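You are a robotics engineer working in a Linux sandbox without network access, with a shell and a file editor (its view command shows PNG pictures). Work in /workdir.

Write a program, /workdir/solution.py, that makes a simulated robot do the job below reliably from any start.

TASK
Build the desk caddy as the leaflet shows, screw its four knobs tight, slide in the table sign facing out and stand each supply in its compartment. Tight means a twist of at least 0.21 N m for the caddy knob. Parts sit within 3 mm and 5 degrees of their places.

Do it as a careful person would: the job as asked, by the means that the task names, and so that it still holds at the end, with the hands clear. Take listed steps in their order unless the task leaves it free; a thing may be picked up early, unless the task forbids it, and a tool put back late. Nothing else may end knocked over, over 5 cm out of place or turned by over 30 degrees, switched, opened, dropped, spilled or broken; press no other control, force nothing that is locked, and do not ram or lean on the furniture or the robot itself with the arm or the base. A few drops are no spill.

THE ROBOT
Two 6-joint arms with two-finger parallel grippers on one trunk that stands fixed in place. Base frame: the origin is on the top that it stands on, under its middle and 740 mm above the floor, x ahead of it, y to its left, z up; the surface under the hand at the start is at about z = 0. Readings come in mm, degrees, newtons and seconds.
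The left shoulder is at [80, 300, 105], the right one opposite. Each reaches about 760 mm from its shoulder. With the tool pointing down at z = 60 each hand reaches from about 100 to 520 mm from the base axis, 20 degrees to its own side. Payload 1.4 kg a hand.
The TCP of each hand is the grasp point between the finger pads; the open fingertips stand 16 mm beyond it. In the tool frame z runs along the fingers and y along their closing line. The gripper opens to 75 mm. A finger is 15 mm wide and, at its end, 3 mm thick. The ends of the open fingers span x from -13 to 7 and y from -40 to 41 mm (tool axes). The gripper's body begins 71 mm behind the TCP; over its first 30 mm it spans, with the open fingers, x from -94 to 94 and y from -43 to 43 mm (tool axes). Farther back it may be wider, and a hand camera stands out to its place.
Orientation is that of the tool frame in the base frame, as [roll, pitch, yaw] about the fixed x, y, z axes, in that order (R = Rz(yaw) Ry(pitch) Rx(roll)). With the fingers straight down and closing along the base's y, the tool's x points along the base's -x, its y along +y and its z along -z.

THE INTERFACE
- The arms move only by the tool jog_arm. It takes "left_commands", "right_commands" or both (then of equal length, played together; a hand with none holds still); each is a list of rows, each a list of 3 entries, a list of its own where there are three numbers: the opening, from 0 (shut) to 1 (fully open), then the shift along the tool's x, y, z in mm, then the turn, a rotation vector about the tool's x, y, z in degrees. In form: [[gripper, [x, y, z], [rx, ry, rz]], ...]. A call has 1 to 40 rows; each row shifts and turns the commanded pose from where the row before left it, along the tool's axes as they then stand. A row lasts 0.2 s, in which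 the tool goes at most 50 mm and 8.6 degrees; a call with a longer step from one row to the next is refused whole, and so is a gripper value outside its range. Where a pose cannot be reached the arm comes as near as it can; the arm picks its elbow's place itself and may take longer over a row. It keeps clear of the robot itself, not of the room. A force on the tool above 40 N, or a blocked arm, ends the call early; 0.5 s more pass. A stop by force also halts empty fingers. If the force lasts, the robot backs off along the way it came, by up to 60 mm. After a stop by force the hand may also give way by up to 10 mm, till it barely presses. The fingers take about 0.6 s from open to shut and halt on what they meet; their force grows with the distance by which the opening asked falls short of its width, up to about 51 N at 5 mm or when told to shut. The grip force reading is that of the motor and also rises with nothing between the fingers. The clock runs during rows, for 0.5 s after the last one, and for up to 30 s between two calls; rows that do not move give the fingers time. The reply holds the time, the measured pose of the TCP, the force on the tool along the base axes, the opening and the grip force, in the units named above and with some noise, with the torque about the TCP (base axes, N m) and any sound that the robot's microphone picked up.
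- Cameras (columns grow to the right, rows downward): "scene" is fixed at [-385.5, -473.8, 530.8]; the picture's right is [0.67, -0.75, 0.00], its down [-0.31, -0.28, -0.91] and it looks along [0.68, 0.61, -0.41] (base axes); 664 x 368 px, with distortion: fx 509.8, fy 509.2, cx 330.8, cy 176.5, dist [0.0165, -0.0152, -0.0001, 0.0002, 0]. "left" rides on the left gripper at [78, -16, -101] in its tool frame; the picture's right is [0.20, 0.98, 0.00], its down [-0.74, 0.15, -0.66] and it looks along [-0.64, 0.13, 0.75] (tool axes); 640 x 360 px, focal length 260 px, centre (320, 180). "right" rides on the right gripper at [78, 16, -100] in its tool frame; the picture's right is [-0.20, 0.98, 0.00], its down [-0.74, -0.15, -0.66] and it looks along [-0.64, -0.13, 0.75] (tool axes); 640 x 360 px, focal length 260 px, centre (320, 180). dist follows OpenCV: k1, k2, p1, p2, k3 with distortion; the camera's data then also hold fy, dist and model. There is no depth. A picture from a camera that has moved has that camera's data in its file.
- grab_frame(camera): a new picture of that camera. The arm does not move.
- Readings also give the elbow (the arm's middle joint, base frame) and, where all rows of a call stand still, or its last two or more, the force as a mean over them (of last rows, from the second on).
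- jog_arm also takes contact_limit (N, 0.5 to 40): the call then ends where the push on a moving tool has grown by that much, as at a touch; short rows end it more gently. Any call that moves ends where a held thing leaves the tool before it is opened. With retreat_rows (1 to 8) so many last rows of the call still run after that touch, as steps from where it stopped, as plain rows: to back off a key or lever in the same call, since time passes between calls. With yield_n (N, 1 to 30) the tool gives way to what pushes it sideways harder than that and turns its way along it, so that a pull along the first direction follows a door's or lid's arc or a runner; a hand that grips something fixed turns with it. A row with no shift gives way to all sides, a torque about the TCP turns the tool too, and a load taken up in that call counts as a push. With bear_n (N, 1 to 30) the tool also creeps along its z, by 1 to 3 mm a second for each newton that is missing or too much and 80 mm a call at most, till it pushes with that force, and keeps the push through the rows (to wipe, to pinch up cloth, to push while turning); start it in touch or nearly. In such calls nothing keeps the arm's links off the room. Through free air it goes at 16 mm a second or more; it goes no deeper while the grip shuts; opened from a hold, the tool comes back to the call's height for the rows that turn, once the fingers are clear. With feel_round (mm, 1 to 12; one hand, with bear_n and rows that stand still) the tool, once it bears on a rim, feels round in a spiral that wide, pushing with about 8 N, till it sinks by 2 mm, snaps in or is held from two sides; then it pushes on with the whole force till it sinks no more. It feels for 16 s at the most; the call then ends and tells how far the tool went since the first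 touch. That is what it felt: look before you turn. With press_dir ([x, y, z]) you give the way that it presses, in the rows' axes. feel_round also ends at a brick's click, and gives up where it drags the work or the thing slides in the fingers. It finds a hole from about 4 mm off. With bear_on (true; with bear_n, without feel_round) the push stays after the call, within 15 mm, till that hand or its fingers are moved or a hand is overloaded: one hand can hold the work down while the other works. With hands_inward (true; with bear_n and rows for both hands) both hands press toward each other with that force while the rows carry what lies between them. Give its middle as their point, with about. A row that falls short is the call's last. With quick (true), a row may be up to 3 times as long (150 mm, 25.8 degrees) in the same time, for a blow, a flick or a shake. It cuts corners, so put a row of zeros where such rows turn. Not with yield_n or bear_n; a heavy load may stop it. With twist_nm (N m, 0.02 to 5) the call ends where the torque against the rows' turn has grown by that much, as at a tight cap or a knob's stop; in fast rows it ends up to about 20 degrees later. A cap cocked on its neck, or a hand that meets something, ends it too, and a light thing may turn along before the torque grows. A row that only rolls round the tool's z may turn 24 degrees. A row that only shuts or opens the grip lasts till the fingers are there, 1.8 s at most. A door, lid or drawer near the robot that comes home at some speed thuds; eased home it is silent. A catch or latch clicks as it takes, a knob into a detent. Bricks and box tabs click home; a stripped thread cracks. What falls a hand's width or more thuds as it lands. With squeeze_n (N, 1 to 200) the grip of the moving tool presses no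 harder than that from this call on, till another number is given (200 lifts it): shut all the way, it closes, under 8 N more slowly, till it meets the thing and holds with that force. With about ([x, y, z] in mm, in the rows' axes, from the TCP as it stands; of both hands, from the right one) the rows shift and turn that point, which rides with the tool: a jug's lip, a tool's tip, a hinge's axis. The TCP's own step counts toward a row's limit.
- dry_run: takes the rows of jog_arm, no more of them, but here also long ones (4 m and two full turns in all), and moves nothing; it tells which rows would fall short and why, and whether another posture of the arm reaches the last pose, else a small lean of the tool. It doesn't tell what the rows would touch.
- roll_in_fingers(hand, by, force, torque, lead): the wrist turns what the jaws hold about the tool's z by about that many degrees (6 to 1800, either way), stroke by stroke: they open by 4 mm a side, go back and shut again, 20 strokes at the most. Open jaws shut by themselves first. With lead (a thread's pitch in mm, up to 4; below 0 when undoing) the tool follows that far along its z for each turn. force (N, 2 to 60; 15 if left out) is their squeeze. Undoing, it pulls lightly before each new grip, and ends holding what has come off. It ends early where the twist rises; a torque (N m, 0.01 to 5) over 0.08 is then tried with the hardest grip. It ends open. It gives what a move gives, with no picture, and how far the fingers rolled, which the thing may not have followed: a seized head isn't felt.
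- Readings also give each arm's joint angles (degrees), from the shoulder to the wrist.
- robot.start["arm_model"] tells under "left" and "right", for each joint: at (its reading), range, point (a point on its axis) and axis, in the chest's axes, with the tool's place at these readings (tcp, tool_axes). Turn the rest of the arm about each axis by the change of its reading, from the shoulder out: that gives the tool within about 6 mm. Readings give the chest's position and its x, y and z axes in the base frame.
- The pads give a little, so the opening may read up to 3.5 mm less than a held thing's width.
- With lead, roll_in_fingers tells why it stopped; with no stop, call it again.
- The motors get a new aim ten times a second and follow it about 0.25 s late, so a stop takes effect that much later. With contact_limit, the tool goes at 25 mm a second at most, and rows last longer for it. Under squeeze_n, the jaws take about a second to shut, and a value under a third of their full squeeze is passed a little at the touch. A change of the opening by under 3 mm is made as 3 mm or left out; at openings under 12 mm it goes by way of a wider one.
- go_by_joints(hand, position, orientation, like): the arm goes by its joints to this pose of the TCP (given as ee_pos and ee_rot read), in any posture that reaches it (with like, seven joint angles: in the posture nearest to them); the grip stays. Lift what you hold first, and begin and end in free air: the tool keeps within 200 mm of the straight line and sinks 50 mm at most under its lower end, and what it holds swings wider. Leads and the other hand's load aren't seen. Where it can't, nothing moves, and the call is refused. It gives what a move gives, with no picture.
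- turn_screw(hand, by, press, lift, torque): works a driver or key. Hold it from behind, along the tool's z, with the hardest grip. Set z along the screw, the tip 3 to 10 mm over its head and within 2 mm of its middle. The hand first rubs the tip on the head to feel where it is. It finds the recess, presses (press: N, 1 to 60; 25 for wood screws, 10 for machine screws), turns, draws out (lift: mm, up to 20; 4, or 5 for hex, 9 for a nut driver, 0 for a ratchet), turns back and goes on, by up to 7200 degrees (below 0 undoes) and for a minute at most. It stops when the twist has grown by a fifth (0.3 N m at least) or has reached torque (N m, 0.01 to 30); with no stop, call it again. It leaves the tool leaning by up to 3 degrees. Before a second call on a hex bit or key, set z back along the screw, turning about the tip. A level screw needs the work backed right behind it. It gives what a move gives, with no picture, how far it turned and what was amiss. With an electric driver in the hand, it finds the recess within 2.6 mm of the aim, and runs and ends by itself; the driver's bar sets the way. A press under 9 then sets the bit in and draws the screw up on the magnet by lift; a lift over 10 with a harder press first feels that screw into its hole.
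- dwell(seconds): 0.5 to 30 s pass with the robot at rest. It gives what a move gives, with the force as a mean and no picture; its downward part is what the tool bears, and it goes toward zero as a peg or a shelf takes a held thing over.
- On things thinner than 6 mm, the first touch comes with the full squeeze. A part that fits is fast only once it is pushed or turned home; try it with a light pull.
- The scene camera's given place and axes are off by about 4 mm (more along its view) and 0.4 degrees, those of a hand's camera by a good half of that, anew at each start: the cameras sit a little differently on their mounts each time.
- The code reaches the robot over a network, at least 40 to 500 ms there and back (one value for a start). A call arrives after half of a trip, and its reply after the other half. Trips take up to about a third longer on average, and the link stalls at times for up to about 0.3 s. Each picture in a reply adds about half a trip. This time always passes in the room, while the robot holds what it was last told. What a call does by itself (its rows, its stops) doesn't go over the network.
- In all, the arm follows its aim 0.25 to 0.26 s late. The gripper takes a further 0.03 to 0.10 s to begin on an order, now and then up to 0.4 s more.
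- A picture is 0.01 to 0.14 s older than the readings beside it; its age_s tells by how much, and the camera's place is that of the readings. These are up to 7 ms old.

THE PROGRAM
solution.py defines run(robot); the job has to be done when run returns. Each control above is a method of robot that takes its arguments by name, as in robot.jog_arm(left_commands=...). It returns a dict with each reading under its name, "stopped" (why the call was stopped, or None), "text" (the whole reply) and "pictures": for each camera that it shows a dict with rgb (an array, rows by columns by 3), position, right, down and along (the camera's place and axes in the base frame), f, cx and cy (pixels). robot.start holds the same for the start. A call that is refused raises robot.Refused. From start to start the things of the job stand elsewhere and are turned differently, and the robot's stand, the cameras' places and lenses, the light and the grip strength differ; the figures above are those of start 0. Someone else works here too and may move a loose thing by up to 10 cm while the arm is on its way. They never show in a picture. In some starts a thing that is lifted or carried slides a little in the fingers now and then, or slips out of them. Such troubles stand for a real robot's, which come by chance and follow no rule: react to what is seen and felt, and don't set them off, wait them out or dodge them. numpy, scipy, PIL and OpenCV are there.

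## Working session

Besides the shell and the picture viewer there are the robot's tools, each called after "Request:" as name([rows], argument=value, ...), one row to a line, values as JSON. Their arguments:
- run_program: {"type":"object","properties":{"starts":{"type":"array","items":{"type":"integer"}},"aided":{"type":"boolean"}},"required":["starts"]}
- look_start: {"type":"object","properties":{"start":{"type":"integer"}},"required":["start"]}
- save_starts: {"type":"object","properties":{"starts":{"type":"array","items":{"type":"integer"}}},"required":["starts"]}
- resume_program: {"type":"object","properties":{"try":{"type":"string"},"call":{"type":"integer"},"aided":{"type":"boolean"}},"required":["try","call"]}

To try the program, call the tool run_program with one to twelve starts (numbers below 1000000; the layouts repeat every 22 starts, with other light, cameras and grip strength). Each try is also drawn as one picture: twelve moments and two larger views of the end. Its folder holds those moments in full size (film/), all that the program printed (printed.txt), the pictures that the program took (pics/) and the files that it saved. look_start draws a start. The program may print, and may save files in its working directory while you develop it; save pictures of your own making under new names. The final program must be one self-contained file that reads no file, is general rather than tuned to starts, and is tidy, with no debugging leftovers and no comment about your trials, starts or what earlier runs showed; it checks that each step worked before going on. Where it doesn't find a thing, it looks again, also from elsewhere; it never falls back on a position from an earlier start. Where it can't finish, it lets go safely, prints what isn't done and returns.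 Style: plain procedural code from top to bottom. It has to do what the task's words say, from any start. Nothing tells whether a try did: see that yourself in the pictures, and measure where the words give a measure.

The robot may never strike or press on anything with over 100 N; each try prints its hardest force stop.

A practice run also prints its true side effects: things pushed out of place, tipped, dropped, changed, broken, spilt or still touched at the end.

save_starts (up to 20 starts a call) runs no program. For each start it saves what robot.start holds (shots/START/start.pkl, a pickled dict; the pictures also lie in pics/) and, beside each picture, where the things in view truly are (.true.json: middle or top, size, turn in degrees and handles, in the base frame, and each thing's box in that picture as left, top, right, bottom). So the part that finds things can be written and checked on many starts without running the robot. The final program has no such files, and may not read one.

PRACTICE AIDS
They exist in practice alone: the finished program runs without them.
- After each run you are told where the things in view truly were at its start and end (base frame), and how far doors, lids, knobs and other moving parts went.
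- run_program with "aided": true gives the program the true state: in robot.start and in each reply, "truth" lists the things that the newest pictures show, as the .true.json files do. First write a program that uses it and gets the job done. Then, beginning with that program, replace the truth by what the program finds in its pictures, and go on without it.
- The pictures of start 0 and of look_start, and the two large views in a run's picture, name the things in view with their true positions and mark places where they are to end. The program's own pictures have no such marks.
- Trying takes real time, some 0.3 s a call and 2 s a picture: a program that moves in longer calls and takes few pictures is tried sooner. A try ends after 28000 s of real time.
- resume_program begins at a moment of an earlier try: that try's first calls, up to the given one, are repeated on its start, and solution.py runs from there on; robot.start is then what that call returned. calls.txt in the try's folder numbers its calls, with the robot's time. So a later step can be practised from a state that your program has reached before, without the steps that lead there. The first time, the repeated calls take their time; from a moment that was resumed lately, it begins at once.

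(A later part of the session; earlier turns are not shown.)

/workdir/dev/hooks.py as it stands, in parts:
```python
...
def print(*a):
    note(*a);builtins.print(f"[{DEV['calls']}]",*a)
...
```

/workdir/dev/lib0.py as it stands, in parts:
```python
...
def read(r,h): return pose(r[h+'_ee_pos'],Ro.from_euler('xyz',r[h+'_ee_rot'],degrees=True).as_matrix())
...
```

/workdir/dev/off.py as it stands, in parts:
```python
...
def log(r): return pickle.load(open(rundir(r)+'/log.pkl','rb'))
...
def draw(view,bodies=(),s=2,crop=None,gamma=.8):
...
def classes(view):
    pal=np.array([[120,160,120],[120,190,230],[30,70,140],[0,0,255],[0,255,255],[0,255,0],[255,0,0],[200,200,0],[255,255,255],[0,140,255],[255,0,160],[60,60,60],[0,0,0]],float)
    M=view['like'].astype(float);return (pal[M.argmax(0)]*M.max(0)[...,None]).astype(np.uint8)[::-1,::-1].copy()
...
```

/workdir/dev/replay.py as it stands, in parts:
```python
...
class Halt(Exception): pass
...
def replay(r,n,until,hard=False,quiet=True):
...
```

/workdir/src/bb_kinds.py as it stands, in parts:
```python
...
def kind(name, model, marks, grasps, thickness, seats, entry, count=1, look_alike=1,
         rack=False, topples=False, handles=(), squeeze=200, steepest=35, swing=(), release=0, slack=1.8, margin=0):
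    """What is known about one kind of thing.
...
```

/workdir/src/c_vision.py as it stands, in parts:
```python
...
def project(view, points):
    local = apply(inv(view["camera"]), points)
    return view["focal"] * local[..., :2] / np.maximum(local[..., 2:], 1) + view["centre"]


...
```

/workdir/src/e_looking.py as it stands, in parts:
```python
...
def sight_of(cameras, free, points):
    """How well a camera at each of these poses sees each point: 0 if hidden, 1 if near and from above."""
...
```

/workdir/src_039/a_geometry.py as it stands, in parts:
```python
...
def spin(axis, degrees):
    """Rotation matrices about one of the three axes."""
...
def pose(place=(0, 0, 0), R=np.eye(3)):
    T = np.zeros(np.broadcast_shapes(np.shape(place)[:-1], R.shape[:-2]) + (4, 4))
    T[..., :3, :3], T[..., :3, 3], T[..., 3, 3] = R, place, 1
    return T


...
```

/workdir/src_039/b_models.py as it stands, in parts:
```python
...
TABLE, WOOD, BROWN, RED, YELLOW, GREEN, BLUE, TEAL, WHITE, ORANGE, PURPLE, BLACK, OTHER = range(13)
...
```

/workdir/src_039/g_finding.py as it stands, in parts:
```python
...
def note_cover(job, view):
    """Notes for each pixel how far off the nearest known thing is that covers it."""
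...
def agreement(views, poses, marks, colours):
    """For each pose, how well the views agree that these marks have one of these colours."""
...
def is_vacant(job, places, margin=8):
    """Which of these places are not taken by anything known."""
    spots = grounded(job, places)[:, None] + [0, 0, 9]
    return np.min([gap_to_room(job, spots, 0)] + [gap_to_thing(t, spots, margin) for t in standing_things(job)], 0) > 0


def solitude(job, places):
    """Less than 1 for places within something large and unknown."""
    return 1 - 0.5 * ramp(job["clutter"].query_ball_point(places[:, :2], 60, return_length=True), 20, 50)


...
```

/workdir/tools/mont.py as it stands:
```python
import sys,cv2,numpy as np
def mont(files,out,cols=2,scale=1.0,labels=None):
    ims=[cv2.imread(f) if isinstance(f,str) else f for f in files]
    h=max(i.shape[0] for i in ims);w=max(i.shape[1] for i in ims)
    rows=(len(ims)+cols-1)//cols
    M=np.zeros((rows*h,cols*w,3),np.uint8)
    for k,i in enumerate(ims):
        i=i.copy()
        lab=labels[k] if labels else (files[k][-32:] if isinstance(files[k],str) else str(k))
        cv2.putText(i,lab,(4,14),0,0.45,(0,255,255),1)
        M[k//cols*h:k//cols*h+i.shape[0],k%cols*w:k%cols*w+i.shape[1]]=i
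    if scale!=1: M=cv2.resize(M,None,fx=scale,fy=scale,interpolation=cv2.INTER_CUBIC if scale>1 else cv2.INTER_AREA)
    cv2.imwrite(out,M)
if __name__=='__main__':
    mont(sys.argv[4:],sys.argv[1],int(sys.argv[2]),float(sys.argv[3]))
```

View /workdir/v/v2.png

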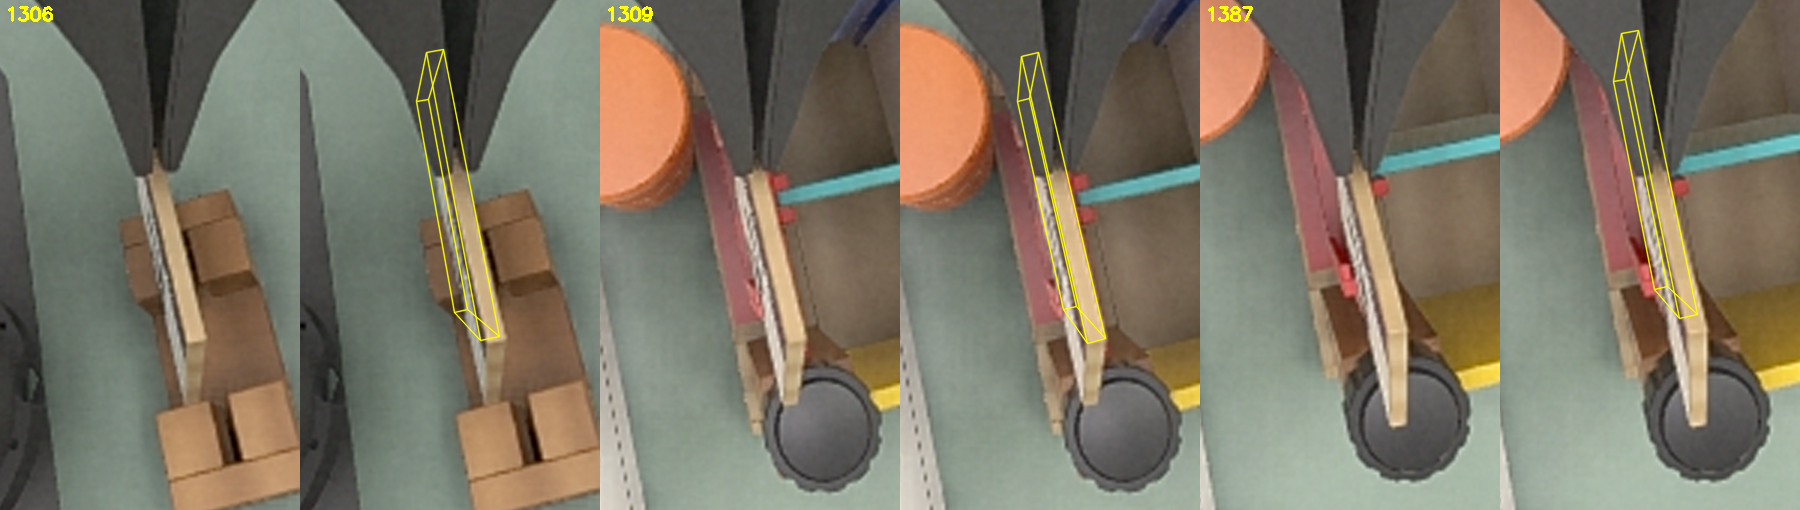

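```bash
cd /workdir && sed -n 150,367p src/d_motion.py
```

```text
def friction_at(q):
    """By how many degrees each joint trails its motor; at the shoulder that grows with the reach."""
    return FRICTION + [0, max(0.55 * np.sin(np.radians(q[1])), -0.25), 0, 0, 0, 0]


def rows_through(job, hand, postures):
    poses, opening = tool_at(hand, postures), float(np.clip(job["opening"][hand] / 75, 0, 1))
    return [[opening, step[:3].tolist(), step[3:].tolist()] for step in map(offset, poses[:-1], poses[1:])]


def motor_path(job, hand, path, haste=1):
    """What the motors are told so that the joints follow this path: each is kept ahead by its friction."""
    aim, lead = job["aim"][hand], job["lead"][hand]
    sent = [aim + lead]
    for q in path:
        aim, lead = q, np.clip(lead + 10 * (q - aim), -friction_at(q), friction_at(q))
        sent.extend(joint_path(hand, sent[-1], aim + lead, 49 * haste, 8.4 * haste))
    return sent, aim, lead


def drive(job, hand, path, rest=1, **options):
    """Leads the arm through these joint angles and lets it come to rest.

    Returns whether a twist that was asked for ended the move; any other stop is a mishap.
    """
    sent, aim, lead = motor_path(job, hand, path, 3 if "quick" in options else 1)
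    rows = rows_through(job, hand, sent + sent[-1:] * rest)
    for first in range(0, len(rows), 40):
        job["reading"] = job["robot"].jog_arm(**{hand + "_commands": rows[first:first + 40]}, **options)
        stop = job["reading"]["stopped"] or "out of reach" in job["reading"]["text"] and "a pose is out of reach"
        if stop:
            job["aim"][hand], job["lead"][hand], job["aim known"][hand] = motor_joints(job, hand), np.zeros(6), False
            if "twist_nm" in options and ("twist" in stop or "torque" in stop):
                return True
            raise RuntimeError(stop.split(";")[0])
    job["aim"][hand], job["lead"][hand] = aim, lead
    return False


def renew_aim(job, hand):
    """Tells the motors outright where to be: at the start and after a stop their aim is known only roughly."""
    q = np.clip(job["aim"][hand], LOWEST, HIGHEST)
    T = tool_at(hand, q)
    job["reading"] = job["robot"].go_by_joints(hand=hand, position=T[:3, 3].tolist(), like=np.insert(q, 2, 0).tolist(),
                                               orientation=Rotation.from_matrix(T[:3, :3]).as_euler("xyz", degrees=True).tolist())
    job["aim"][hand], job["lead"][hand], job["aim known"][hand] = q, np.zeros(6), True


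def would_follow(job, hand, path):
    """Asks the robot whether the arm would follow this path, without meeting the robot itself."""
    sent = np.array(motor_path(job, hand, path)[0])
    postures = sent[np.linspace(0, len(sent) - 1, min(len(sent), 41)).round().astype(int)]
    return "fall short" not in job["robot"].dry_run(**{hand + "_commands": rows_through(job, hand, postures)})["text"]


def joint_path(hand, start, end, mm=42, degrees=7.5):
    """Joint angles from start to end, in even steps no longer than given."""
    fine = tool_at(hand, np.linspace(start, end, 13))
    steps = offset(fine[:-1], fine[1:]) * 12
    count = max(np.linalg.norm(steps[:, :3], axis=1).max() / mm, np.linalg.norm(steps[:, 3:], axis=1).max() / degrees)
    return np.linspace(start, end, int(count) + 2)[1:]


def straight_path(job, hand, start, end, mm=30, degrees=6):
    """Motor angles that lead the fingers straight from one real pose to another."""
    step = offset(start, end)
    count = int(max(np.linalg.norm(step[:3]) / mm, np.linalg.norm(step[3:]) / degrees)) + 1
    return joints_to_reach(job, hand, between(start, end, count))


def move_straight(job, hand, goal, mm=30, degrees=6, **options):
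    path = straight_path(job, hand, true_pose(job, hand, job["aim"][hand]), goal, mm, degrees)
    if joint_room(path).min() < -7:
        raise RuntimeError("a pose is out of reach")
    drive(job, hand, np.clip(path, LOWEST + 0.5, HIGHEST - 0.5), **options)


def lifted(hand, q, height, inward):
    """A posture with the wrist higher and nearer to the arm's root; the hand tilts outward as far as it has to."""
    T = tool_at(hand, q)
    wrist = apply(T, WRIST_IN_TOOL)
    out = (wrist - arm_root(hand)) * [1, 1, 0]
    reach = np.linalg.norm(out)
    goal = wrist + [0, 0, height] - out / reach * min(inward, reach - 170)
    for tilt in range(0, 70, 5):
        R = Rotation.from_rotvec(np.cross(out / reach, [0, 0, 1]) * tilt, degrees=True).as_matrix() @ T[:3, :3]
        higher = joints_for(hand, pose(goal - R @ WRIST_IN_TOOL, R))
        if joint_room(higher) > min(3.0, joint_room(q)):
            return higher
    return q


def path_through(hand, stops, *steps):
    return np.vstack([joint_path(hand, a, b, *steps) for a, b in zip(stops, stops[1:])])


def risk_of(job, hand, stops):
    """How much room the way through these postures lacks: 0 if it is wide and high, under 1 if it is wide.

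    From BLOCKED on it may not be taken. Near its ends no more room is asked for than the ends have.
    """
    fine = np.vstack([stops[0], path_through(hand, stops, 15, 5)])
    places, width = tool_at(hand, fine)[:, :3, 3], max(job["opening"][hand], job["reading"][hand + "_gripper_width"])
    from_ends = np.linalg.norm(places[:, None] - places[[0, -1]], axis=2)
    gaps, heights = clearance(job, hand, fine, width, job["held"][hand])

    def lack(room, wanted, less, growth):
        return np.maximum(np.minimum(wanted, (room[[0, -1]] - less + growth * from_ends).min(1)) - room, 0)

    missing, narrow = lack(gaps, 6, 2, 0.1) + lack(heights, job["floor"], 4, 0.4), lack(gaps, 22, 2, 0.1)
    return (missing.any() * BLOCKED + 4 * (missing.max() + missing.mean()) + narrow.any() + narrow.max() + narrow.mean()
            + lack(heights, OVER_EVERYTHING, 4, 0.4).any() / 2)


def eased_way(job, hand, stops):
    """The risk and the stops of a way with more room, found by shifting those between its ends by chance."""
    stops = np.array([stops[0]] + [(a * (2 - k) + b * k) / 2 for a, b in zip(stops, stops[1:]) for k in (1, 2)])
    risk = risk_of(job, hand, stops)
    for spread in [4, 9, 20] * 45:
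        first, last = np.sort(job["random"].integers(1, len(stops) - 1, 2))
        other_stops, shift = stops.copy(), job["random"].normal(0, spread, 6) * (job["random"].random(6) < 0.5)
        other_stops[first:last + 1] = np.clip(stops[first:last + 1] + shift, LOWEST + 3, HIGHEST - 3)
        other_risk = risk_of(job, hand, other_stops)
        if other_risk < risk:
            risk, stops = other_risk, other_stops
        if risk < 1:
            break
    return risk, stops


def free_ways(job, hand, start, end):
    """Stops for ways between two postures that keep clear of everything, those with the most room first."""
    ways = []
    for height, inward in ((0, 0), (40, 0), (80, 0), (130, 0), (80, 100), (180, 60), (130, 200), (40, -70), (130, -70), (220, 300)):
        stops = [start, lifted(hand, start, height, inward), lifted(hand, end, height, inward), end] if height else [start, end]
        ways.append((risk_of(job, hand, stops), stops))
        if ways[-1][0] == 0:
            yield stops
    ways.sort(key=lambda way: way[0])
    yield from [stops for risk, stops in ways if 0 < risk < 1]
    for risk, stops in (eased_way(job, hand, stops) for risk, stops in [way for way in ways if way[0] >= 1][:3]):
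        note("eased way", risk)
        if risk < BLOCKED:
            yield stops


def travel_if_free(job, hand, q):
    """Takes the arm through free air to this posture, with the other one parked; tells whether there was a way."""
    if not job["aim known"][hand]:
        renew_aim(job, hand)
    for stops in free_ways(job, hand, job["aim"][hand], q):
        path = path_through(hand, stops)
        if job["at work"] == other(hand):
            park(job, other(hand))
        if would_follow(job, hand, path):
            job["at work"] = hand
            drive(job, hand, path)
            return True
    return False


def travel(job, hand, q):
    if not travel_if_free(job, hand, q):
        job["failed at"][hand].append(q)
        raise RuntimeError("there is no free way")


def set_opening(job, hand, width, **options):
    job["opening"][hand] = width
    drive(job, hand, [], **options)


def park(job, hand):
    travel(job, hand, PARKED)
    job["at work"] = None


def usual_lag(lags):
    return np.mean([lag for lag, _ in lags[-4:]], 0)


def approach(job, hand, goal, lags, back):
    """Backs off and comes to the goal with every joint under way in the direction that it will keep.

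    The joints then end with much the same lag behind the aim each time; lags collects it.
    """
    q = joints_to_reach(job, hand, goal)
    run_up = joints_to_reach(job, hand, pose(back) @ goal) - q
    sense = lags[0][1] if lags else np.where(run_up < 0, -1, 1)
    q = q + (usual_lag(lags) if lags else 0)
    away = q + sense * np.maximum(np.abs(run_up), 0.7)
    if not min(joint_room(q), joint_room(away)) > -1:
        raise RuntimeError("a pose is out of reach")
    drive(job, hand, np.vstack([joint_path(hand, job["aim"][hand], away, 25, 5), [away], joint_path(hand, away, q, 3, 0.8)]))
    lags.append((job["aim"][hand] - motor_joints(job, hand), sense))
    note("lag", lags[-1][0] * -sense, (true_pose(job, hand, q) - true_pose(job, hand))[:3, 3])
    if np.linalg.norm((true_pose(job, hand, q) - true_pose(job, hand))[:3, 3]) > 14:
        raise RuntimeError("something is in the hand's way")


def settle(job, hand, goal, allowed):
    """Corrects the aim a little till the fingers are this near to the goal; tells whether they came near."""
    for _ in range(5):
        miss = np.abs(offset(goal, true_pose(job, hand)))
        note("settle", offset(goal, true_pose(job, hand)))
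        if (miss < allowed).all() or held_up(job, hand) > 7 or np.abs(offset(goal, true_pose(job, hand, job["aim"][hand]))).max() > 14:
            break
        move = joints_to_reach(job, hand, goal) - motor_joints(job, hand)
        drive(job, hand, joint_path(hand, job["aim"][hand], job["aim"][hand] + move * (np.abs(move) > 0.08), 4, 3))
    return (np.abs(offset(goal, true_pose(job, hand))) < 2 * np.array(allowed)).all()


def carry_on(job, hand, shift, mm=8, **options):
    """Moves the aim straight on by this shift in the room's axes."""
    start = true_pose(job, hand, job["aim"][hand])
    move_straight(job, hand, pose(shift) @ start, mm, **options)
```

```bash
cd /workdir && cat dev/txt.py; cat > dev/u1.py <<'EOF'
exec(open('/workdir/dev/off.py').read())
r=sys.argv[1];a,b=int(sys.argv[2]),int(sys.argv[3])
for l in log(r):
    if a<=l[1]<=b and l[0]!='view':
        d=l[3] if len(l)>3 else l[2]
        h=sys.argv[4]
        try: print(l[1],l[0],d[h+'_ee_pos'],d[h+'_ee_rot'],d[h+'_wrist_force'],d[h+'_gripper_width'],d.get('stopped'))
        except Exception as e: print(l[1],l[0],str(l[2:])[:200])
EOF
SRC=src_039 python3 dev/u1.py 040_start284 1300 1306 right
```

```text
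exec(open('/workdir/dev/off.py').read())
import re
r,a,b=sys.argv[1],int(sys.argv[2]),int(sys.argv[3])
for l in log(r):
    if l[0]=='call' and a<=l[1]<=b and l[2]!='grab_frame':
        t=l[4]['text'];m=re.findall(r'\((row[^()]*)\)',t)
        if m or len(sys.argv)>4: print(l[1],l[2],[x[:90] for x in m[:1]],[np.delete(l[4][h+'_joint angles'],2).round().tolist() for h in SIDE if h+'_commands' in l[3] and h+'_joint angles' in l[4]])Traceback (most recent call last):
  File "/workdir/dev/u1.py", line 4, in <module>
    if a<=l[1]<=b and l[0]!='view':
       ^^^^^^^^^^
TypeError: '<=' not supported between instances of 'int' and 'dict'
```

```bash
cd /workdir && cat > dev/u1.py <<'EOF'
exec(open('/workdir/dev/off.py').read())
# u1.py RUN a b hand: readings
r=sys.argv[1];a,b=int(sys.argv[2]),int(sys.argv[3]);h=sys.argv[4]
for l in log(r):
    if l[0]=='call' and a<=l[1]<=b and l[2]!='grab_frame' and h+'_ee_pos' in l[4]:
        d=l[4];print(l[1],l[2],len(l[3].get(h+'_commands',[])),d[h+'_ee_pos'],d[h+'_ee_rot'],d[h+'_wrist_force'],d[h+'_gripper_width'],np.delete(d[h+'_joint angles'],2),d.get('stopped'))
EOF
SRC=src_039 python3 dev/u1.py 040_start284 1300 1306 right; sed -n 1,60p src/d_motion.py
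```

```text
1301 jog_arm 9 [142.2, -288.5, 62.4] [159.7, -26.9, -79.9] [1.8, -1.8, 1.8] 23.4 [ 47.2  -5.1 138.3  79.3  97.4 -45.8] None
1303 jog_arm 6 [145.4, -289.6, 62.9] [160.9, -27.9, -80.1] [2.4, 0.8, 2.2] 4.5 [ 47.5  -5.  138.3  79.   98.7 -45.2] None
1304 jog_arm 2 [147.4, -288.3, 72.8] [161.7, -27.5, -80.4] [1.0, -2.3, -5.7] 3.7 [ 47.4  -6.5 136.6  81.5  98.9 -45.1] None
1305 jog_arm 5 [151.0, -281.6, 90.6] [163.3, -7.7, -87.3] [-1.0, 1.7, -1.6] 1.8 [ 32.2 -18.8 132.2  84.9  88.3 -59.6] None
# ---------------------------------------------------------------- where the hands really are

def read_pose(reading, hand):
    return pose(reading[hand + "_ee_pos"], Rotation.from_euler("xyz", reading[hand + "_ee_rot"], degrees=True).as_matrix())


def motor_joints(job, hand):
    return joints_for(hand, read_pose(job["reading"], hand))


def arm_error(x):
    """How a real arm differs from its readings: the pose of its stand, its joints' offsets and a bend at its hand."""
    return pose(x[6:9], spin(X, x[11]) @ spin(Y, x[12])), x[:6], pose(R=spin(X, x[9]) @ spin(Y, x[10]))


def true_pose(job, hand, q=None):
    """The fingers' real pose at these motor readings, or at the present ones."""
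    stand, offsets, bend = job["error"][hand]
    return stand @ tool_at(hand, (motor_joints(job, hand) if q is None else q) + offsets) @ bend


def joints_to_reach(job, hand, T):
    """The motor readings at which the fingers really have the pose T."""
    stand, offsets, bend = job["error"][hand]
    return joints_for(hand, inv(stand) @ T @ inv(bend)) - offsets


def held_up(job, hand):
    """How far the hand is above its aim."""
    return (true_pose(job, hand) - true_pose(job, hand, job["aim"][hand]))[Z, 3]


def other(hand):
    return "left" if hand == "right" else "right"


# ---------------------------------------------------------------- keeping clear

FINGER_BALLS = np.array([(3, 1.5, 13, 3), (-5, 1.5, 7, 3), (4, 2.5, 2, 4), (-15, 2, 0, 4), (2, 3, -12, 6), (-12, 3, -12, 6),
                         (-24, 2, -12, 6), (0, 6, -28, 9), (-18, 5, -28, 9), (-37, 4, -28, 8), (0, 10, -47, 13),
                         (-26, 8, -47, 12), (-52, 6, -50, 12), (2, 13, -60, 14), (-34, 11, -62, 14),
                         (-68, 11, -63, 12), (-85, 11, -68, 11)])
BODY_BALLS = np.array([(x, y, -90, 24) for x in (-70, -38, -4) for y in (-20, 20)] + [(-44, 0, -125, 45), (40, 0, -112, 16)])
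LINK_RADII = np.array([20, 34, 40] + [44] * 9)
MAST_BALLS = np.array([(0, 0, 5, 52), (0, 0, 55, 38)] + [(-0.34 * (z - 60), 0, z, 28) for z in range(90, 620, 30)])
COLUMN_BALLS = np.array([(60, y, z, 38) for y in (-300, 300) for z in (15, 45, 75, 105)])
FINGER_ZONES = np.array([(-3, 0, 9, 8), (-10, -8, -20, 24)])
HAND_ZONES = np.array([(-48, 0, -92, 65), (-46, 0, -150, 48), (80, -19, -109, 18)])
FIXED_ZONES = np.array([(66, y, 36, 37) for y in (-375, -225, 225, 375)] + [(59, y, 72, 45) for y in (-300, 300)]
                       + [(-2, 0, 29, 53), (-7, 0, 50, 47)] + [(-0.34 * (z - 55), 0, z, 32) for z in range(90, 400, 35)])
SHOULDER_ZONES = np.array([(-13, 0, -12, 57)])
UPPER_ARM_ZONES = np.array([(9, 0, 35, 40), (0, 0, 89, 38), (-19, 0, 159, 52), (0, 0, 230, 36)])
PARKED = np.array([-15, -30, 85, 75, 90, 0.0])
LEAFLET_SLOPE, LEAFLET_HEIGHT, WRIST_OFF_AXIS = 0.4, 290, 65
NEAREST_LEAFLET, NEAREST_WALL = 400, 570
OVER_EVERYTHING, OVER_CLUTTER, BLOCKED = 145, 65, 100


def on_both_fingers(balls, width):
    return np.vstack([balls * [1, side, 1, 1] + [0, side * width / 2, 0, 0] for side in (1, -1)])
```

```bash
cd /workdir && grep -n "glue bottle" runs/040_start283/notes.txt | sed -E 's/  +/ /g' | cut -c1-130 | head -50; sed -n 60,149p src/d_motion.py | grep -n "def gap_to_room" -A16; cat dev/r1.py
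```

```text
19:[144 194s] likely glue bottle 0.68 [674. 926.] 0.0
20:[144 194s] likely glue bottle 0.66 [-100. 620.] 0.0
21:[144 194s] likely glue bottle 0.64 [-88. 566.] 0.0
22:[144 194s] likely glue bottle 0.62 [ 386. -436.] 0.0
23:[144 194s] likely glue bottle 0.6 [662. 962.] 0.0
24:[144 194s] likely glue bottle 0.59 [-88. 398.] 0.0
25:[144 194s] confirm glue bottle [674. 926.] []
26:[144 194s] locate glue bottle 0.0 0.0 [ 0.88 -1.13 -0.13 0.01 0.01 -0. ]
27:[144 194s] confirm glue bottle [-100. 620.] [0]
28:[144 194s] locate glue bottle 0.0 0.0 [-0.47 8.16 0.03 -0. -0. -0. ]
29:[144 194s] confirm glue bottle [-88. 566.] [0]
30:[144 194s] locate glue bottle 0.2 0.02 [ 6.56 -15.64 -4.52 -0.17 0.5 0. ]
31:[144 194s] locate glue bottle 0.15 0.03 [ 9.49 -12.17 -0.1 0.36 0.12 -0. ]
32:[144 194s] locate glue bottle 0.31 0.11 [ 9.4 17.9 2.08 -0.21 0.7 0. ]
33:[144 194s] confirm glue bottle [ 386. -436.] [0 0 0]
34:[144 194s] confirm glue bottle [662. 962.] []
35:[144 194s] locate glue bottle 0.0 0.0 [ 3.46 -14.18 0. -0.01 0. -0. ]
36:[144 194s] locate glue bottle 0.05 0.0 [ 12.44 -26.58 -0.19 0.02 -0.06 -0. ]
37:[144 194s] confirm glue bottle [-88. 398.] [0 0]
38:[144 194s] likely glue bottle 0.76 [424.45 385.84] 80.0
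39:[144 194s] likely glue bottle 0.76 [464.81 376.32] 110.0
40:[144 194s] likely glue bottle 0.75 [445.19 215.68] -70.0
41:[144 194s] likely glue bottle 0.75 [-100. 619.] 90.0
42:[144 194s] likely glue bottle 0.75 [ 457.19 -474.32] -70.0
43:[144 194s] likely glue bottle 0.73 [ 466.45 -658.16] 80.0
44:[144 194s] locate glue bottle 0.36 0.36 [ 1.71 -23.11 32.34 -15.63 0.37 -0.03]
45:[144 194s] locate glue bottle 0.38 0.35 [ -4.95 -18.85 14.4 -17.15 -0.74 0.07]
46:[144 194s] locate glue bottle 0.32 0.4 [ 2.07 -22.52 28.08 -15.44 0.88 -0.07]
47:[144 194s] locate glue bottle 0.45 0.35 [ 0.4 -16.88 23.2 -3.35 0.14 -0. ]
48:[144 194s] locate glue bottle 0.48 0.47 [ 0.15 0.96 7.84 1.46 -0.1 0. ]
49:[144 194s] locate glue bottle 0.5 0.47 [ -0.49 -6.77 5.92 -13.65 -0.33 0.02]
50:[144 194s] confirm glue bottle [445.11 413.65] [0. 0. 0. 0.16 0.22 0.23]
51:[144 194s] locate glue bottle 0.38 0.26 [ 2.32 4.27 14.55 14.13 0.26 0.03]
52:[144 194s] locate glue bottle 0.44 0.41 [ 3.95 2.89 21.84 15.46 1.4 0.13]
53:[144 194s] locate glue bottle 0.48 0.39 [-0.87 5.69 12.52 -1.94 -0.56 0. ]
54:[144 194s] locate glue bottle 0.31 0.48 [ 1.89 15.37 7.59 15.3 0.72 0.09]
55:[144 194s] locate glue bottle 0.46 0.5 [ 0.61 -3.54 0.07 -0.25 0.43 0. ]
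56:[144 194s] locate glue bottle 0.34 0.5 [ 2.41 14.19 11.55 18.47 0.66 0.11]
57:[144 194s] confirm glue bottle [454.62 402.28] [0. 0.18 0.19 0. 0.23 0. ]
58:[144 194s] locate glue bottle 0.47 0.32 [-3.63 27.8 -7.38 13.89 -0.4 -0.03]
59:[144 194s] locate glue bottle 0.33 0.24 [-0.64 5.58 -0.63 -0.19 -0.1 -0. ]
60:[144 194s] locate glue bottle 0.41 0.31 [-0.7 4.49 18.06 -0.39 0.5 0. ]
61:[144 194s] locate glue bottle 0.41 0.37 [ 0.98 -2.7 -2.52 0.36 0.11 -0. ]
62:[144 194s] locate glue bottle 0.52 0.33 [ 2.27 5.26 -6.63 -0.01 0.25 0. ]
63:[144 194s] locate glue bottle 0.4 0.43 [ 0.89 0.49 -25.06 0.16 0.12 0. ]
64:[144 194s] confirm glue bottle [469.1 232.13] [0.15 0. 0.13 0.15 0.17 0.17]
65:[144 194s] confirm glue bottle [-100. 619.] []
66:[144 194s] locate glue bottle 0.23 0.4 [ 0.78 23.52 -5.26 9.82 0.06 0.01]
67:[144 194s] locate glue bottle 0.44 0.46 [ 0.79 31.11 8.87 17.29 0.57 0.03]
68:[144 194s] confirm glue bottle [ 489.46 -472.01] [0. 0.2]
40:def gap_to_room(job, centres, radii):
41-    """Clearance from the leaflets that lean at the far side of the table and from the walls."""
42-    x, y, z = np.moveaxis(centres, -1, 0)
43-    front, (right, left) = np.interp(y, *job["far edge"]), job["side edges"]
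44-    leaflet = np.maximum((front + LEAFLET_SLOPE * z - x) / np.hypot(1, LEAFLET_SLOPE), z - LEAFLET_HEIGHT)
45-    return (np.minimum.reduce([leaflet, job["back wall"] - x, left - y, y - right]) - radii).min(-1)
46-
47-
48-def gap_to_fixtures(job, centres, radii):
49-    """Clearance from the room and from the camera's mast."""
50-    return np.minimum(gap_to_room(job, centres, radii), gap_to_balls(centres, radii, MAST_BALLS[:, :3], MAST_BALLS[:, 3]))
51-
52-
53-def gap_to_things(job, centres, radii, ignore=None):
54-    """For each row of balls, the least gap to what stands on the table."""
55-    gap = np.full(len(centres), 999.0)
56-    for thing in standing_things(job) + job["racks"]:
exec(open('/workdir/dev/replay.py').read())
r,n,u=sys.argv[1],int(sys.argv[2]),int(sys.argv[3])
job=replay(r,n,u,len(sys.argv)>4);pickle.dump(job,open(f'/workdir/v/job_{r}_{u}.pkl','wb'))
F=job['frames']
if 'travel' in F: why_no_way(job,F['travel']['hand'],F['travel']['q'])
```

```bash
cd /workdir && cat dev/replay.py | head -40; grep -n "found glue bottle\|TROUBLE\|Trouble\|CHECKPOINT before glue" runs/040_start283/notes.txt runs/040_start283/printed.txt | sed -E 's/  +/ /g' | cut -c1-150 | head; grep -E "likely glue bottle" runs/040_start283/notes.txt | sed -E 's/  +/ /g' | awk '{printf "%s %s %s %s %s| ", $1,$6,$7,$8,$9} END{print ""}' | cut -c1-3000
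```

```text
# job=replay(run,from_ck or None,until_call): replays the logged replies; stops at the first trouble at or after until_call (or when call until_call+1 is asked with hard=True)
import os
exec(open('/workdir/dev/off.py').read().replace("/workdir/src/","/workdir/"+os.environ.get('SRC','src')+"/"))
class Halt(Exception): pass
class Replay:
    class Refused(Exception): pass
    def __init__(s,r,n,until,hard):
        L=log(r);s.C={l[1]:l for l in L if l[0]=='call'};s.V={l[1]:l[2] for l in L if l[0]=='view'};s.n=n;s.until=until;s.hard=hard
        st=[l for l in L if l[0]=='start'];p=f"/workdir/shots/{rundir(r).split('start')[-1]}/start.pkl"
        s.start=st[0][1] if st else pickle.load(open(p,'rb')) if os.path.exists(p) else None
    def __getattr__(s,name):
        def g(**k):
            if s.hard and s.n>=s.until: raise Halt()
            s.n+=1;c=s.C[s.n]
            if c[2]!=name: print('DIVERGED at',s.n,name,c[2]);raise Halt()
            r=dict(c[4])
            if name=='grab_frame': v=s.V[s.n];r['pictures']={v['hand']:dict(rgb=cv2.imdecode(v['png'],1),f=v['f'],cx=v['c'][0]+.5,cy=v['c'][1]+.5)}
            return r
        return g
def replay(r,n,until,hard=False,quiet=True):
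    global attempt,note
    R=Replay(r,n or 0,until,hard);job=dict(ck(r,n),robot=R) if n else new_job(R);old,oldnote=attempt,note
    if quiet: note=lambda *a:None
    def attempt(job,action,*a):
        def f(job,*a):
            try: action(job,*a)
            except RuntimeError:
                if R.n>=until: raise Halt()
                raise
        return old(job,action if action is recover else f,*a)
    try:
        if not n: attempt(job,survey)
        for kinds in STEPS:
            t0=job['troubles'];names=[k['name'] for k in kinds]
            if not [t for t in job['things'] if t['name'] in names and t['state']!='built']: continue
            if not(n and R.n==n): job['troubles']=0
            while (left:=[t for t in job['things'] if t['name'] in names and t['state']!='built']): job['troubles']+=not attempt(job,advance,left)
    except Halt as h:
        import traceback;e=h.__context__ or h;fr=[f for f,_ in traceback.walk_tb(e.__traceback__)];print('halt',R.n,e,[f.f_code.co_name for f in fr]);job['frames']={f.f_code.co_name:{k:v for k,v in f.f_locals.items() if k not in('job','views','open_views')} for f in fr if f.f_code.co_name not in('f','g','replay','attempt')}
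    attempt,note=old,oldnote;job.pop('robot');return job
runs/040_start283/notes.txt:1885:[1267 2014s] CHECKPOINT before glue bottle
runs/040_start283/notes.txt:1994:[1367 2153s] Trouble: the glue bottle is nowhere to be seen
runs/040_start283/notes.txt:1995:[1368 2158s] CHECKPOINT before glue bottle
runs/040_start283/notes.txt:2011:[1390 2192s] found glue bottle 0.74 [505.87 15.22 0. ] -0.0 [0.]
runs/040_start283/notes.txt:2096:[1465 2330s] CHECKPOINT before glue stick
runs/040_start283/notes.txt:2111:[1481 2383s] CHECKPOINT before glue stick
runs/040_start283/notes.txt:2202:[1571 2629s] Trouble: the pencil tube is not where it was
runs/040_start283/notes.txt:2233:[1597 2695s] Trouble: the pencil tube is not where it was
runs/040_start283/printed.txt:1:[1367] Trouble: the glue bottle is nowhere to be seen
runs/040_start283/printed.txt:2:[1571] Trouble: the pencil tube is not where it was
[144 0.68 [674. 926.] 0.0| [144 0.66 [-100. 620.] 0.0| [144 0.64 [-88. 566.] 0.0| [144 0.62 [ 386. -436.]| [144 0.6 [662. 962.] 0.0| [144 0.59 [-88. 398.] 0.0| [144 0.76 [424.45 385.84] 80.0| [144 0.76 [464.81 376.32] 110.0| [144 0.75 [445.19 215.68] -70.0| [144 0.75 [-100. 619.] 90.0| [144 0.75 [ 457.19 -474.32]| [144 0.73 [ 466.45 -658.16]| [172 0.68 [674. 926.] 0.0| [172 0.66 [-100. 620.] 0.0| [172 0.64 [-88. 566.] 0.0| [172 0.6 [662. 962.] 0.0| [172 0.59 [ 464. -424.]| [172 0.59 [ 386. -436.]| [172 0.77 [424.45 385.84] 80.0| [172 0.76 [464.81 376.32] 110.0| [172 0.75 [445.19 215.68] -70.0| [172 0.75 [-100. 619.] 90.0| [172 0.75 [ 457.19 -474.32]| [172 0.73 [ 466.45 -658.16]| [200 0.68 [674. 926.] 0.0| [200 0.66 [-100. 620.] 0.0| [200 0.64 [-88. 566.] 0.0| [200 0.6 [662. 962.] 0.0| [200 0.52 [710. 932.] 0.0| [200 0.51 [656. 998.] 0.0| [200 0.77 [424.45 385.84] 80.0| [200 0.76 [464.81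 376.32] 110.0| [200 0.75 [445.19 215.68] -70.0| [200 0.75 [-100. 619.] 90.0| [200 0.73 [415.19 424.32] 70.0| [200 0.71 [ 457.19 -474.32]| [1287 0.78 [338. -34.] 0.0| [1287 0.67 [452. 212.] 0.0| [1287 0.63 [74. 50.] 0.0| [1287 0.59 [458. 170.] 0.0| [1287 0.58 [470. 110.] 0.0| [1287 0.57 [392. 422.] 0.0| [1287 0.9 [430.45 235.84] 80.0| [1287 0.85 [455.55 392.16] -100.0| [1287 0.84 [412.45 464.16] -80.0| [1287 0.84 [430.5 272.37] 60.0| [1287 0.83 [458.81 467.68] -110.0| [1287 0.76 [416.65 314.13] -50.0| [1315 0.65 [-100. 350.] 0.0| [1315 0.59 [ 44. -40.]| [1315 0.57 [416. 458.] 0.0| [1315 0.55 [362. 992.] 0.0| [1315 0.54 [446. 398.] 0.0| [1315 0.51 [ 350. 1028.]| [1315 0.91 [421.19 449.68] -70.0| [1315 0.83 [467.55 374.16] -100.0| [1315 0.79 [-76. 139.] 90.0| [1315 0.76 [442.45 235.84] 80.0| [1315 0.75 [541.63 575.5 ]| [1315 0.75 [455.55 476.16] -100.0| [1367 0.84 [ 74. 1004.]| [1367 0.84 [ 152. 1016.]| [1367 0.77 [ 86. 1040.]| [1367 0.58 [-100. 356.] 0.0| [1367 0.57 [416. 458.] 0.0| [1367 0.56 [-100. 848.] 0.0| [1367 0.83 [467.55 374.16] -100.0| [1367 0.77 [412.5 446.37] 60.0| [1367 0.76 [442.45 235.84] 80.0| [1367 0.75 [541.63 575.5 ]| [1367 0.75 [455.55 476.16] -100.0| [1367 0.74 [-33.87 986.65] 140.0| [1390 0.76 [506. 14.] 0.0| [1390 0.68 [ 26. 476.]| [1390 0.64 [542. -40.] 0.0| [1390 0.58 [ 2. 512.]| [1390 0.56 [ 380. -124.]| [1390 0.55 [362. -88.] 0.0| 
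```

```bash
cd /workdir && cat > dev/u2.py <<'EOF'
exec(open('/workdir/dev/replay.py').read())
import types
keep={}
_find=find
def find(job,views,kind):
    if kind['name']==sys.argv[3] and 'job' not in keep:
        keep['job']=pickle.loads(pickle.dumps({k:v for k,v in job.items() if k!='robot'}));keep['views']=views;raise Halt()
    return _find(job,views,kind)
replay(sys.argv[1],0,int(sys.argv[2]),True)
pickle.dump(keep,open('/workdir/v/keep.pkl','wb'))
job,views=keep['job'],keep['views'];p=np.array([[float(a) for a in sys.argv[4].split(',')]+[0]])
print('far edge',[ (y,np.interp(y,*job['far edge'])) for y in p[0,1]+np.arange(-100,101,20)],job['back wall'],is_vacant(job,p),solitude(job,p))
ims=[]
for v in views:
    s=sight_of(v['camera'],v['free'],p+[0,0,55])[0]
    if s>0.05:
        u=project(v,p+[0,0,55])[0];im=draw(v,[],s=1);cv2.circle(im,(int(640-u[0]),int(360-u[1])),6,(0,0,255),1);cv2.putText(im,f'{s:.2f}',(5,20),0,.6,(0,255,255),2);ims.append(im)
ims=(ims+[0*ims[0]]*6)[:6];cv2.imwrite('/workdir/v/v2.png',np.vstack([np.hstack(ims[i:i+3]) for i in (0,3)]))
EOF
SRC=src_039 python3 dev/u2.py 040_start283 150 "glue bottle" 506,15
```

```text
halt 144  ['replay', 'attempt', 'attempt', 'f', 'survey', 'find']
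far edge [(np.float64(-85.0), np.float64(715.0)), (np.float64(-65.0), np.float64(715.0)), (np.float64(-45.0), np.float64(715.0)), (np.float64(-25.0), np.float64(715.0)), (np.float64(-5.0), np.float64(715.0)), (np.float64(15.0), np.float64(715.0)), (np.float64(35.0), np.float64(715.0)), (np.float64(55.0), np.float64(715.0)), (np.float64(75.0), np.float64(595.0)), (np.float64(95.0), np.float64(475.0)), (np.float64(115.0), np.float64(475.0))] 715.0 [ True] [1.]
```

View /workdir/v/v2.png

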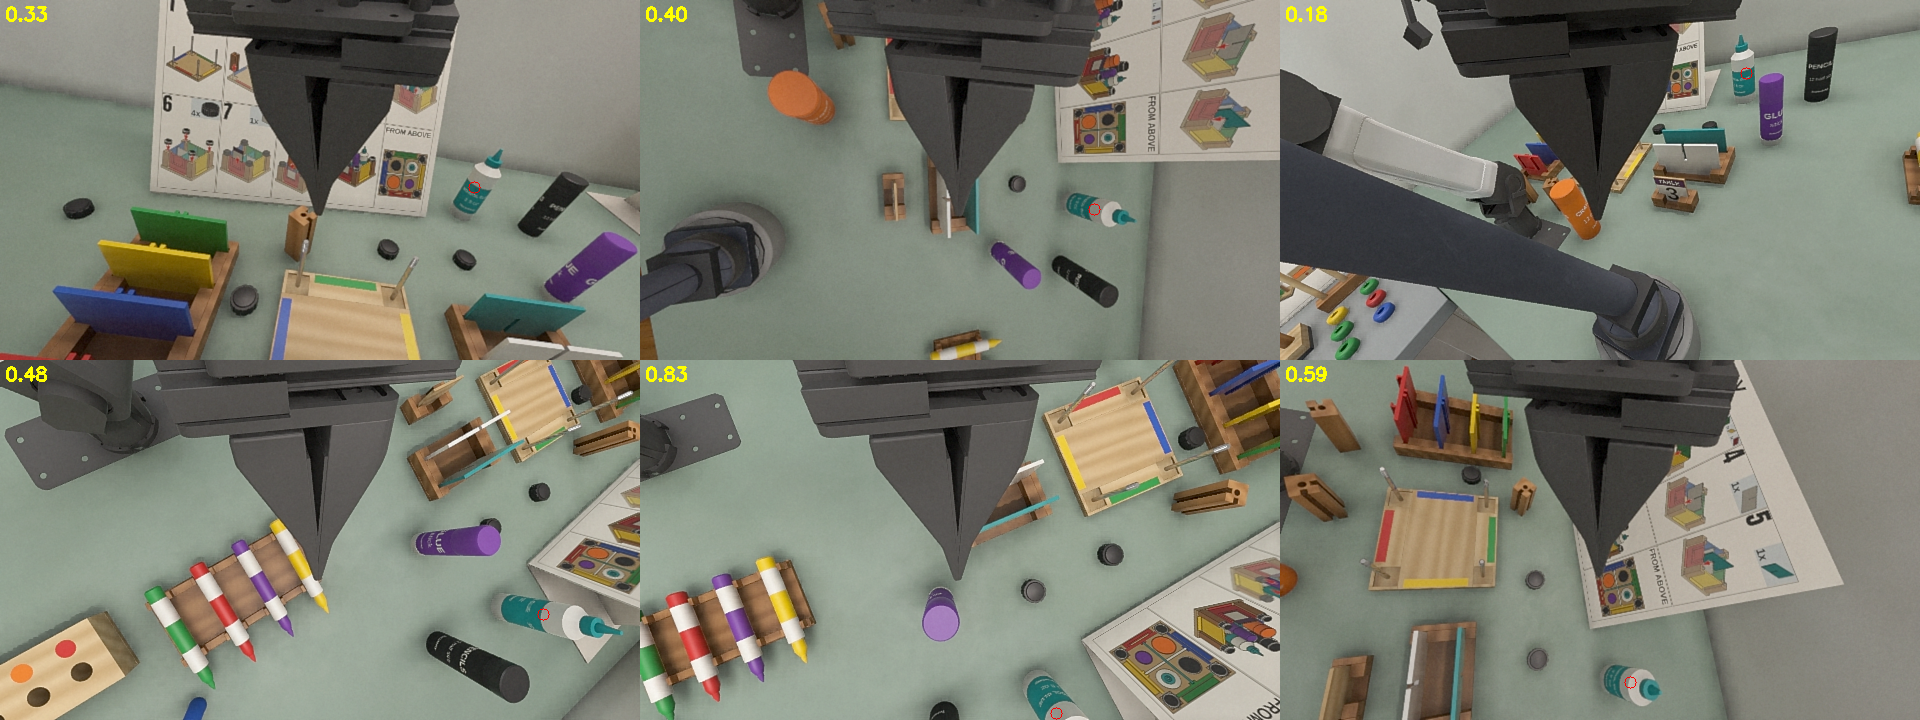

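```bash
cd /workdir && cat > dev/u3.py <<'EOF'
exec(open('/workdir/dev/replay.py').read())
keep=pickle.load(open('/workdir/v/keep.pkl','rb'));job,views=keep['job'],keep['views']
for v in views: note_cover(job,v)
P=pose(np.array([[506,15,0.],[674,926,0],[386,-436,0]]))
for z in (10,25,40,55,80,95,105): print(z,[agreement(views,P,[(0,0,z)],[c]).round(2) for c in (TEAL,WHITE,TABLE)])
about = np.array([*(spin(Z, np.arange(0, 360.0, 90)) @ [19 + 14, 0, 0.7 * 130]), (0, 0, 130 + 14)])
print([agreement(views,P,[a],[TEAL,WHITE]).round(2) for a in about],[agreement(views,P,[a],[TEAL]).round(2) for a in about])
V=[v for v in views if sight_of(v['camera'],v['free'],P[:1,:3,3]+[0,0,55])[0]>.05]
cv2.imwrite('/workdir/v/v2.png',np.vstack([np.hstack([draw(v,[],s=1) for v in V[:6:2]]),np.hstack([classes(v) for v in V[:6:2]])]))
print(job['tint'],job['side edges'])
EOF
SRC=src_039 python3 dev/u3.py; sed -n 1,75p src/c_vision.py; cat > dev/u4.py <<'EOF'
exec(open('/workdir/dev/off.py').read())
import glob,os
for d in sorted(glob.glob('/workdir/runs/0[34]*')):
    c=sorted(glob.glob(d+'/ck_*.pkl'),key=os.path.getmtime)
    if not c: continue
    j=pickle.load(open(c[0],'rb'))
    if 'back wall' in j: y,f=j['far edge'];print(d[-14:],j['back wall'],j.get('side edges'),int(min(f)),[int(y[np.array(f)<min(f)+40].min()),int(y[np.array(f)<min(f)+40].max())])
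EOF
python3 dev/u4.py 2>&1 | tail -22
```

```text
10 [array([0.97, 0.  , 0.  ]), array([0.04, 0.48, 0.64]), array([0.18, 0.68, 0.59])]
25 [array([0.97, 0.  , 0.  ]), array([0.1 , 0.69, 0.65]), array([0.15, 0.3 , 0.62])]
40 [array([0.82, 0.  , 0.  ]), array([0.14, 0.7 , 0.74]), array([0.09, 0.24, 0.55])]
55 [array([0.37, 0.  , 0.  ]), array([0.51, 0.7 , 0.46]), array([0.52, 0.22, 0.6 ])]
80 [array([0.21, 0.  , 0.  ]), array([0.97, 0.71, 0.87]), array([0.38, 0.31, 0.85])]
95 [array([0.77, 0.  , 0.  ]), array([0.43, 0.61, 0.86]), array([0.35, 0.15, 0.96])]
105 [array([0.97, 0.  , 0.  ]), array([0.  , 0.  , 0.53]), array([0.09, 0.  , 0.53])]
[array([0.65, 0.  , 0.09]), array([0.34, 0.46, 0.  ]), array([0.89, 0.73, 0.22]), array([0.27, 0.62, 0.43]), array([0.55, 0.  , 0.  ])] [array([0.32, 0.  , 0.  ]), array([0., 0., 0.]), array([0.16, 0.  , 0.  ]), array([0., 0., 0.]), array([0., 0., 0.])]
{'left': array([-0.08, -0.13,  4.85], dtype=float32), 'right': array([-0.1 , -0.12,  4.96], dtype=float32)} (np.float64(-1000.0), np.float64(1060.0))
# ---------------------------------------------------------------- pictures

USUAL_TINT = np.array([-0.13, -0.11, 5.05])


def log_colours(rgb):
    """Red and blue against green, and the brightness, on a logarithmic scale."""
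    log = np.log(cv2.GaussianBlur(rgb.astype(np.float32), (0, 0), 0.8) + 6)
    return np.stack([log[..., 0] - log[..., 1], log[..., 2] - log[..., 1], log.max(2)])


def colour_maps(rgb, tint):
    """For each colour, how much each pixel looks like it; tint is how the table looks to this camera."""
    a, b, light = log_colours(rgb) - np.float32(tint - USUAL_TINT * [1, 1, 0])[:, None, None]
    table = (np.hypot(a - USUAL_TINT[0], b - USUAL_TINT[1]) < 0.05) & (light > -0.7)
    if table.mean() > 0.03:
        light = light - np.median(light[table])
    like = np.zeros((OTHER + 1,) + a.shape, np.float16)
    like[TABLE] = band(a, -0.3, -0.22, -0.08, -0.03) * band(b, -0.36, -0.26, -0.03, 0.05) * ramp(light, -1.1, -0.8)
    like[WOOD] = band(a, 0.0, 0.07, 0.22, 0.32) * band(b, -0.75, -0.55, -0.2, -0.12) * ramp(light, -1.0, -0.7)
    like[BROWN] = band(a, 0.1, 0.22, 0.5, 0.62) * band(b, -0.95, -0.8, -0.24, -0.15)
    like[RED] = ramp(a, 0.45, 0.65) * ramp(b + 0.6 * a, -0.1, 0.15)
    like[YELLOW] = band(a, -0.1, 0.0, 0.32, 0.42) * ramp(b, -0.62, -0.85)
    like[GREEN] = ramp(a, -0.25, -0.42) * ramp(b, -0.25, -0.42)
    like[BLUE] = ramp(b, 0.15, 0.35) * ramp(a, 0.02, -0.1)
    like[TEAL] = ramp(a, -0.28, -0.42) * band(b, -0.28, -0.18, 0.1, 0.2)
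    like[WHITE] = band(a, -0.08, -0.04, 0.05, 0.09) * band(b, -0.2, -0.14, 0.06, 0.12) * ramp(light, -0.6, -0.35)
    like[ORANGE] = ramp(a, 0.4, 0.52) * ramp(b + 0.6 * a, -0.15, -0.35)
    like[PURPLE] = ramp(a, 0.08, 0.2) * ramp(b, 0.2, 0.35)
    like[BLACK] = band(b, -0.32, -0.22, 0.12, 0.2) * np.maximum(band(a, -0.14, -0.07, 0.1, 0.18) * ramp(light, -0.45, -0.75),
                                                                band(a, -0.28, -0.2, 0.16, 0.24) * ramp(light, -1.05, -1.3))
    return like


def project(view, points):
    local = apply(inv(view["camera"]), points)
    return view["focal"] * local[..., :2] / np.maximum(local[..., 2:], 1) + view["centre"]


def rays(view, pixels):
    flat = (pixels - view["centre"]) / view["focal"]
    return np.concatenate([flat, np.ones(pixels.shape[:-1] + (1,))], -1) @ view["camera"][:3, :3].T


def inside(view, pixels):
    return ((pixels > 3) & (pixels < np.array(view["rgb"].shape[1::-1]) - 4)).all(-1)


def nearest_pixels(view, points):
    """Rows and columns at which these points appear."""
    return tuple(np.clip(project(view, points).round()[..., ::-1], 0, np.array(view["rgb"].shape[:2]) - 1).astype(int).T)


def sample(image, pixels):
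    image, pixels = np.asarray(image, np.float32), pixels.astype(np.float32)
    return cv2.remap(image, pixels[..., 0], pixels[..., 1], cv2.INTER_LINEAR, borderMode=cv2.BORDER_REPLICATE)


# ---------------------------------------------------------------- fitting shapes to pictures

def cast(bodies, eye, directions):
    """The nearest hit along each ray: how far along, on which body, and its colour."""
    count = len(directions)
    far, who, colour = np.full(count, 1e9), np.full(count, -1), np.full(count, -1)
    for n, body in enumerate(bodies):
        model, start = body["model"], apply(inv(body["pose"]), eye)
        d = directions @ body["pose"][:3, :3]
        d = np.where(np.abs(d) < 1e-9, 1e-9, d)
        enter = np.full((count, len(model["low"])), -1e9)
        leave = -enter
        for i in range(3):
            u, v = np.outer(1 / d[:, i], model["low"][:, i] - start[i]), np.outer(1 / d[:, i], model["high"][:, i] - start[i])
            enter, leave = np.maximum(enter, np.minimum(u, v)), np.minimum(leave, np.maximum(u, v))
        round_ones = model["cylinders"]
        to_axis, flat = round_ones[:, :2] - start[:2], (d[:, :2] ** 2).sum(1)[:, None]
s/032_start110 715.0 (np.float64(-1000.0), np.float64(1040.0)) 455 [-810, 480]
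s/032_start111 715.0 (np.float64(-1000.0), np.float64(610.0)) 405 [-10, 1060]
s/032_start113 715.0 (np.float64(-1000.0), np.float64(1020.0)) 435 [-720, 520]
s/032_start120 715.0 (np.float64(-1000.0), np.float64(700.0)) 405 [-1000, 1060]
s/032_start123 715.0 (np.float64(-1000.0), np.float64(820.0)) 405 [790, 1060]
s/034_start111 715.0 (np.float64(-1000.0), np.float64(610.0)) 405 [-10, 1060]
s/037_start221 715.0 (np.float64(-1000.0), np.float64(600.0)) 405 [-20, 1060]
s/037_start227 715.0 (np.float64(-1000.0), np.float64(660.0)) 405 [650, 1060]
s/037_start229 715.0 (np.float64(-1000.0), np.float64(1060.0)) 435 [-490, 800]
s/037_start238 645.0 (np.float64(-1000.0), np.float64(1060.0)) 405 [-540, 650]
s/037_start239 715.0 (np.float64(-1000.0), np.float64(1030.0)) 445 [-630, 540]
s/037_start240 645.0 (np.float64(-1000.0), np.float64(650.0)) 405 [-1000, 1060]
s/039_start250 715.0 (np.float64(-1000.0), np.float64(700.0)) 405 [670, 1060]
s/039_start251 715.0 (np.float64(-1000.0), np.float64(1060.0)) 435 [-490, 800]
s/040_start267 715.0 (np.float64(-1000.0), np.float64(1060.0)) 435 [-600, 520]
s/040_start269 715.0 (np.float64(-1000.0), np.float64(810.0)) 405 [-1000, 1060]
s/040_start271 715.0 (np.float64(-1000.0), np.float64(660.0)) 405 [640, 1060]
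s/040_start272 715.0 (np.float64(-1000.0), np.float64(710.0)) 405 [680, 1060]
s/040_start281 715.0 (np.float64(-1000.0), np.float64(810.0)) 405 [-1000, 1060]
s/040_start282 645.0 (np.float64(-1000.0), np.float64(1060.0)) 405 [-540, 650]
s/040_start283 715.0 (np.float64(-1000.0), np.float64(1060.0)) 445 [-600, 540]
s/040_start284 645.0 (np.float64(-1000.0), np.float64(650.0)) 405 [-1000, 1060]
```

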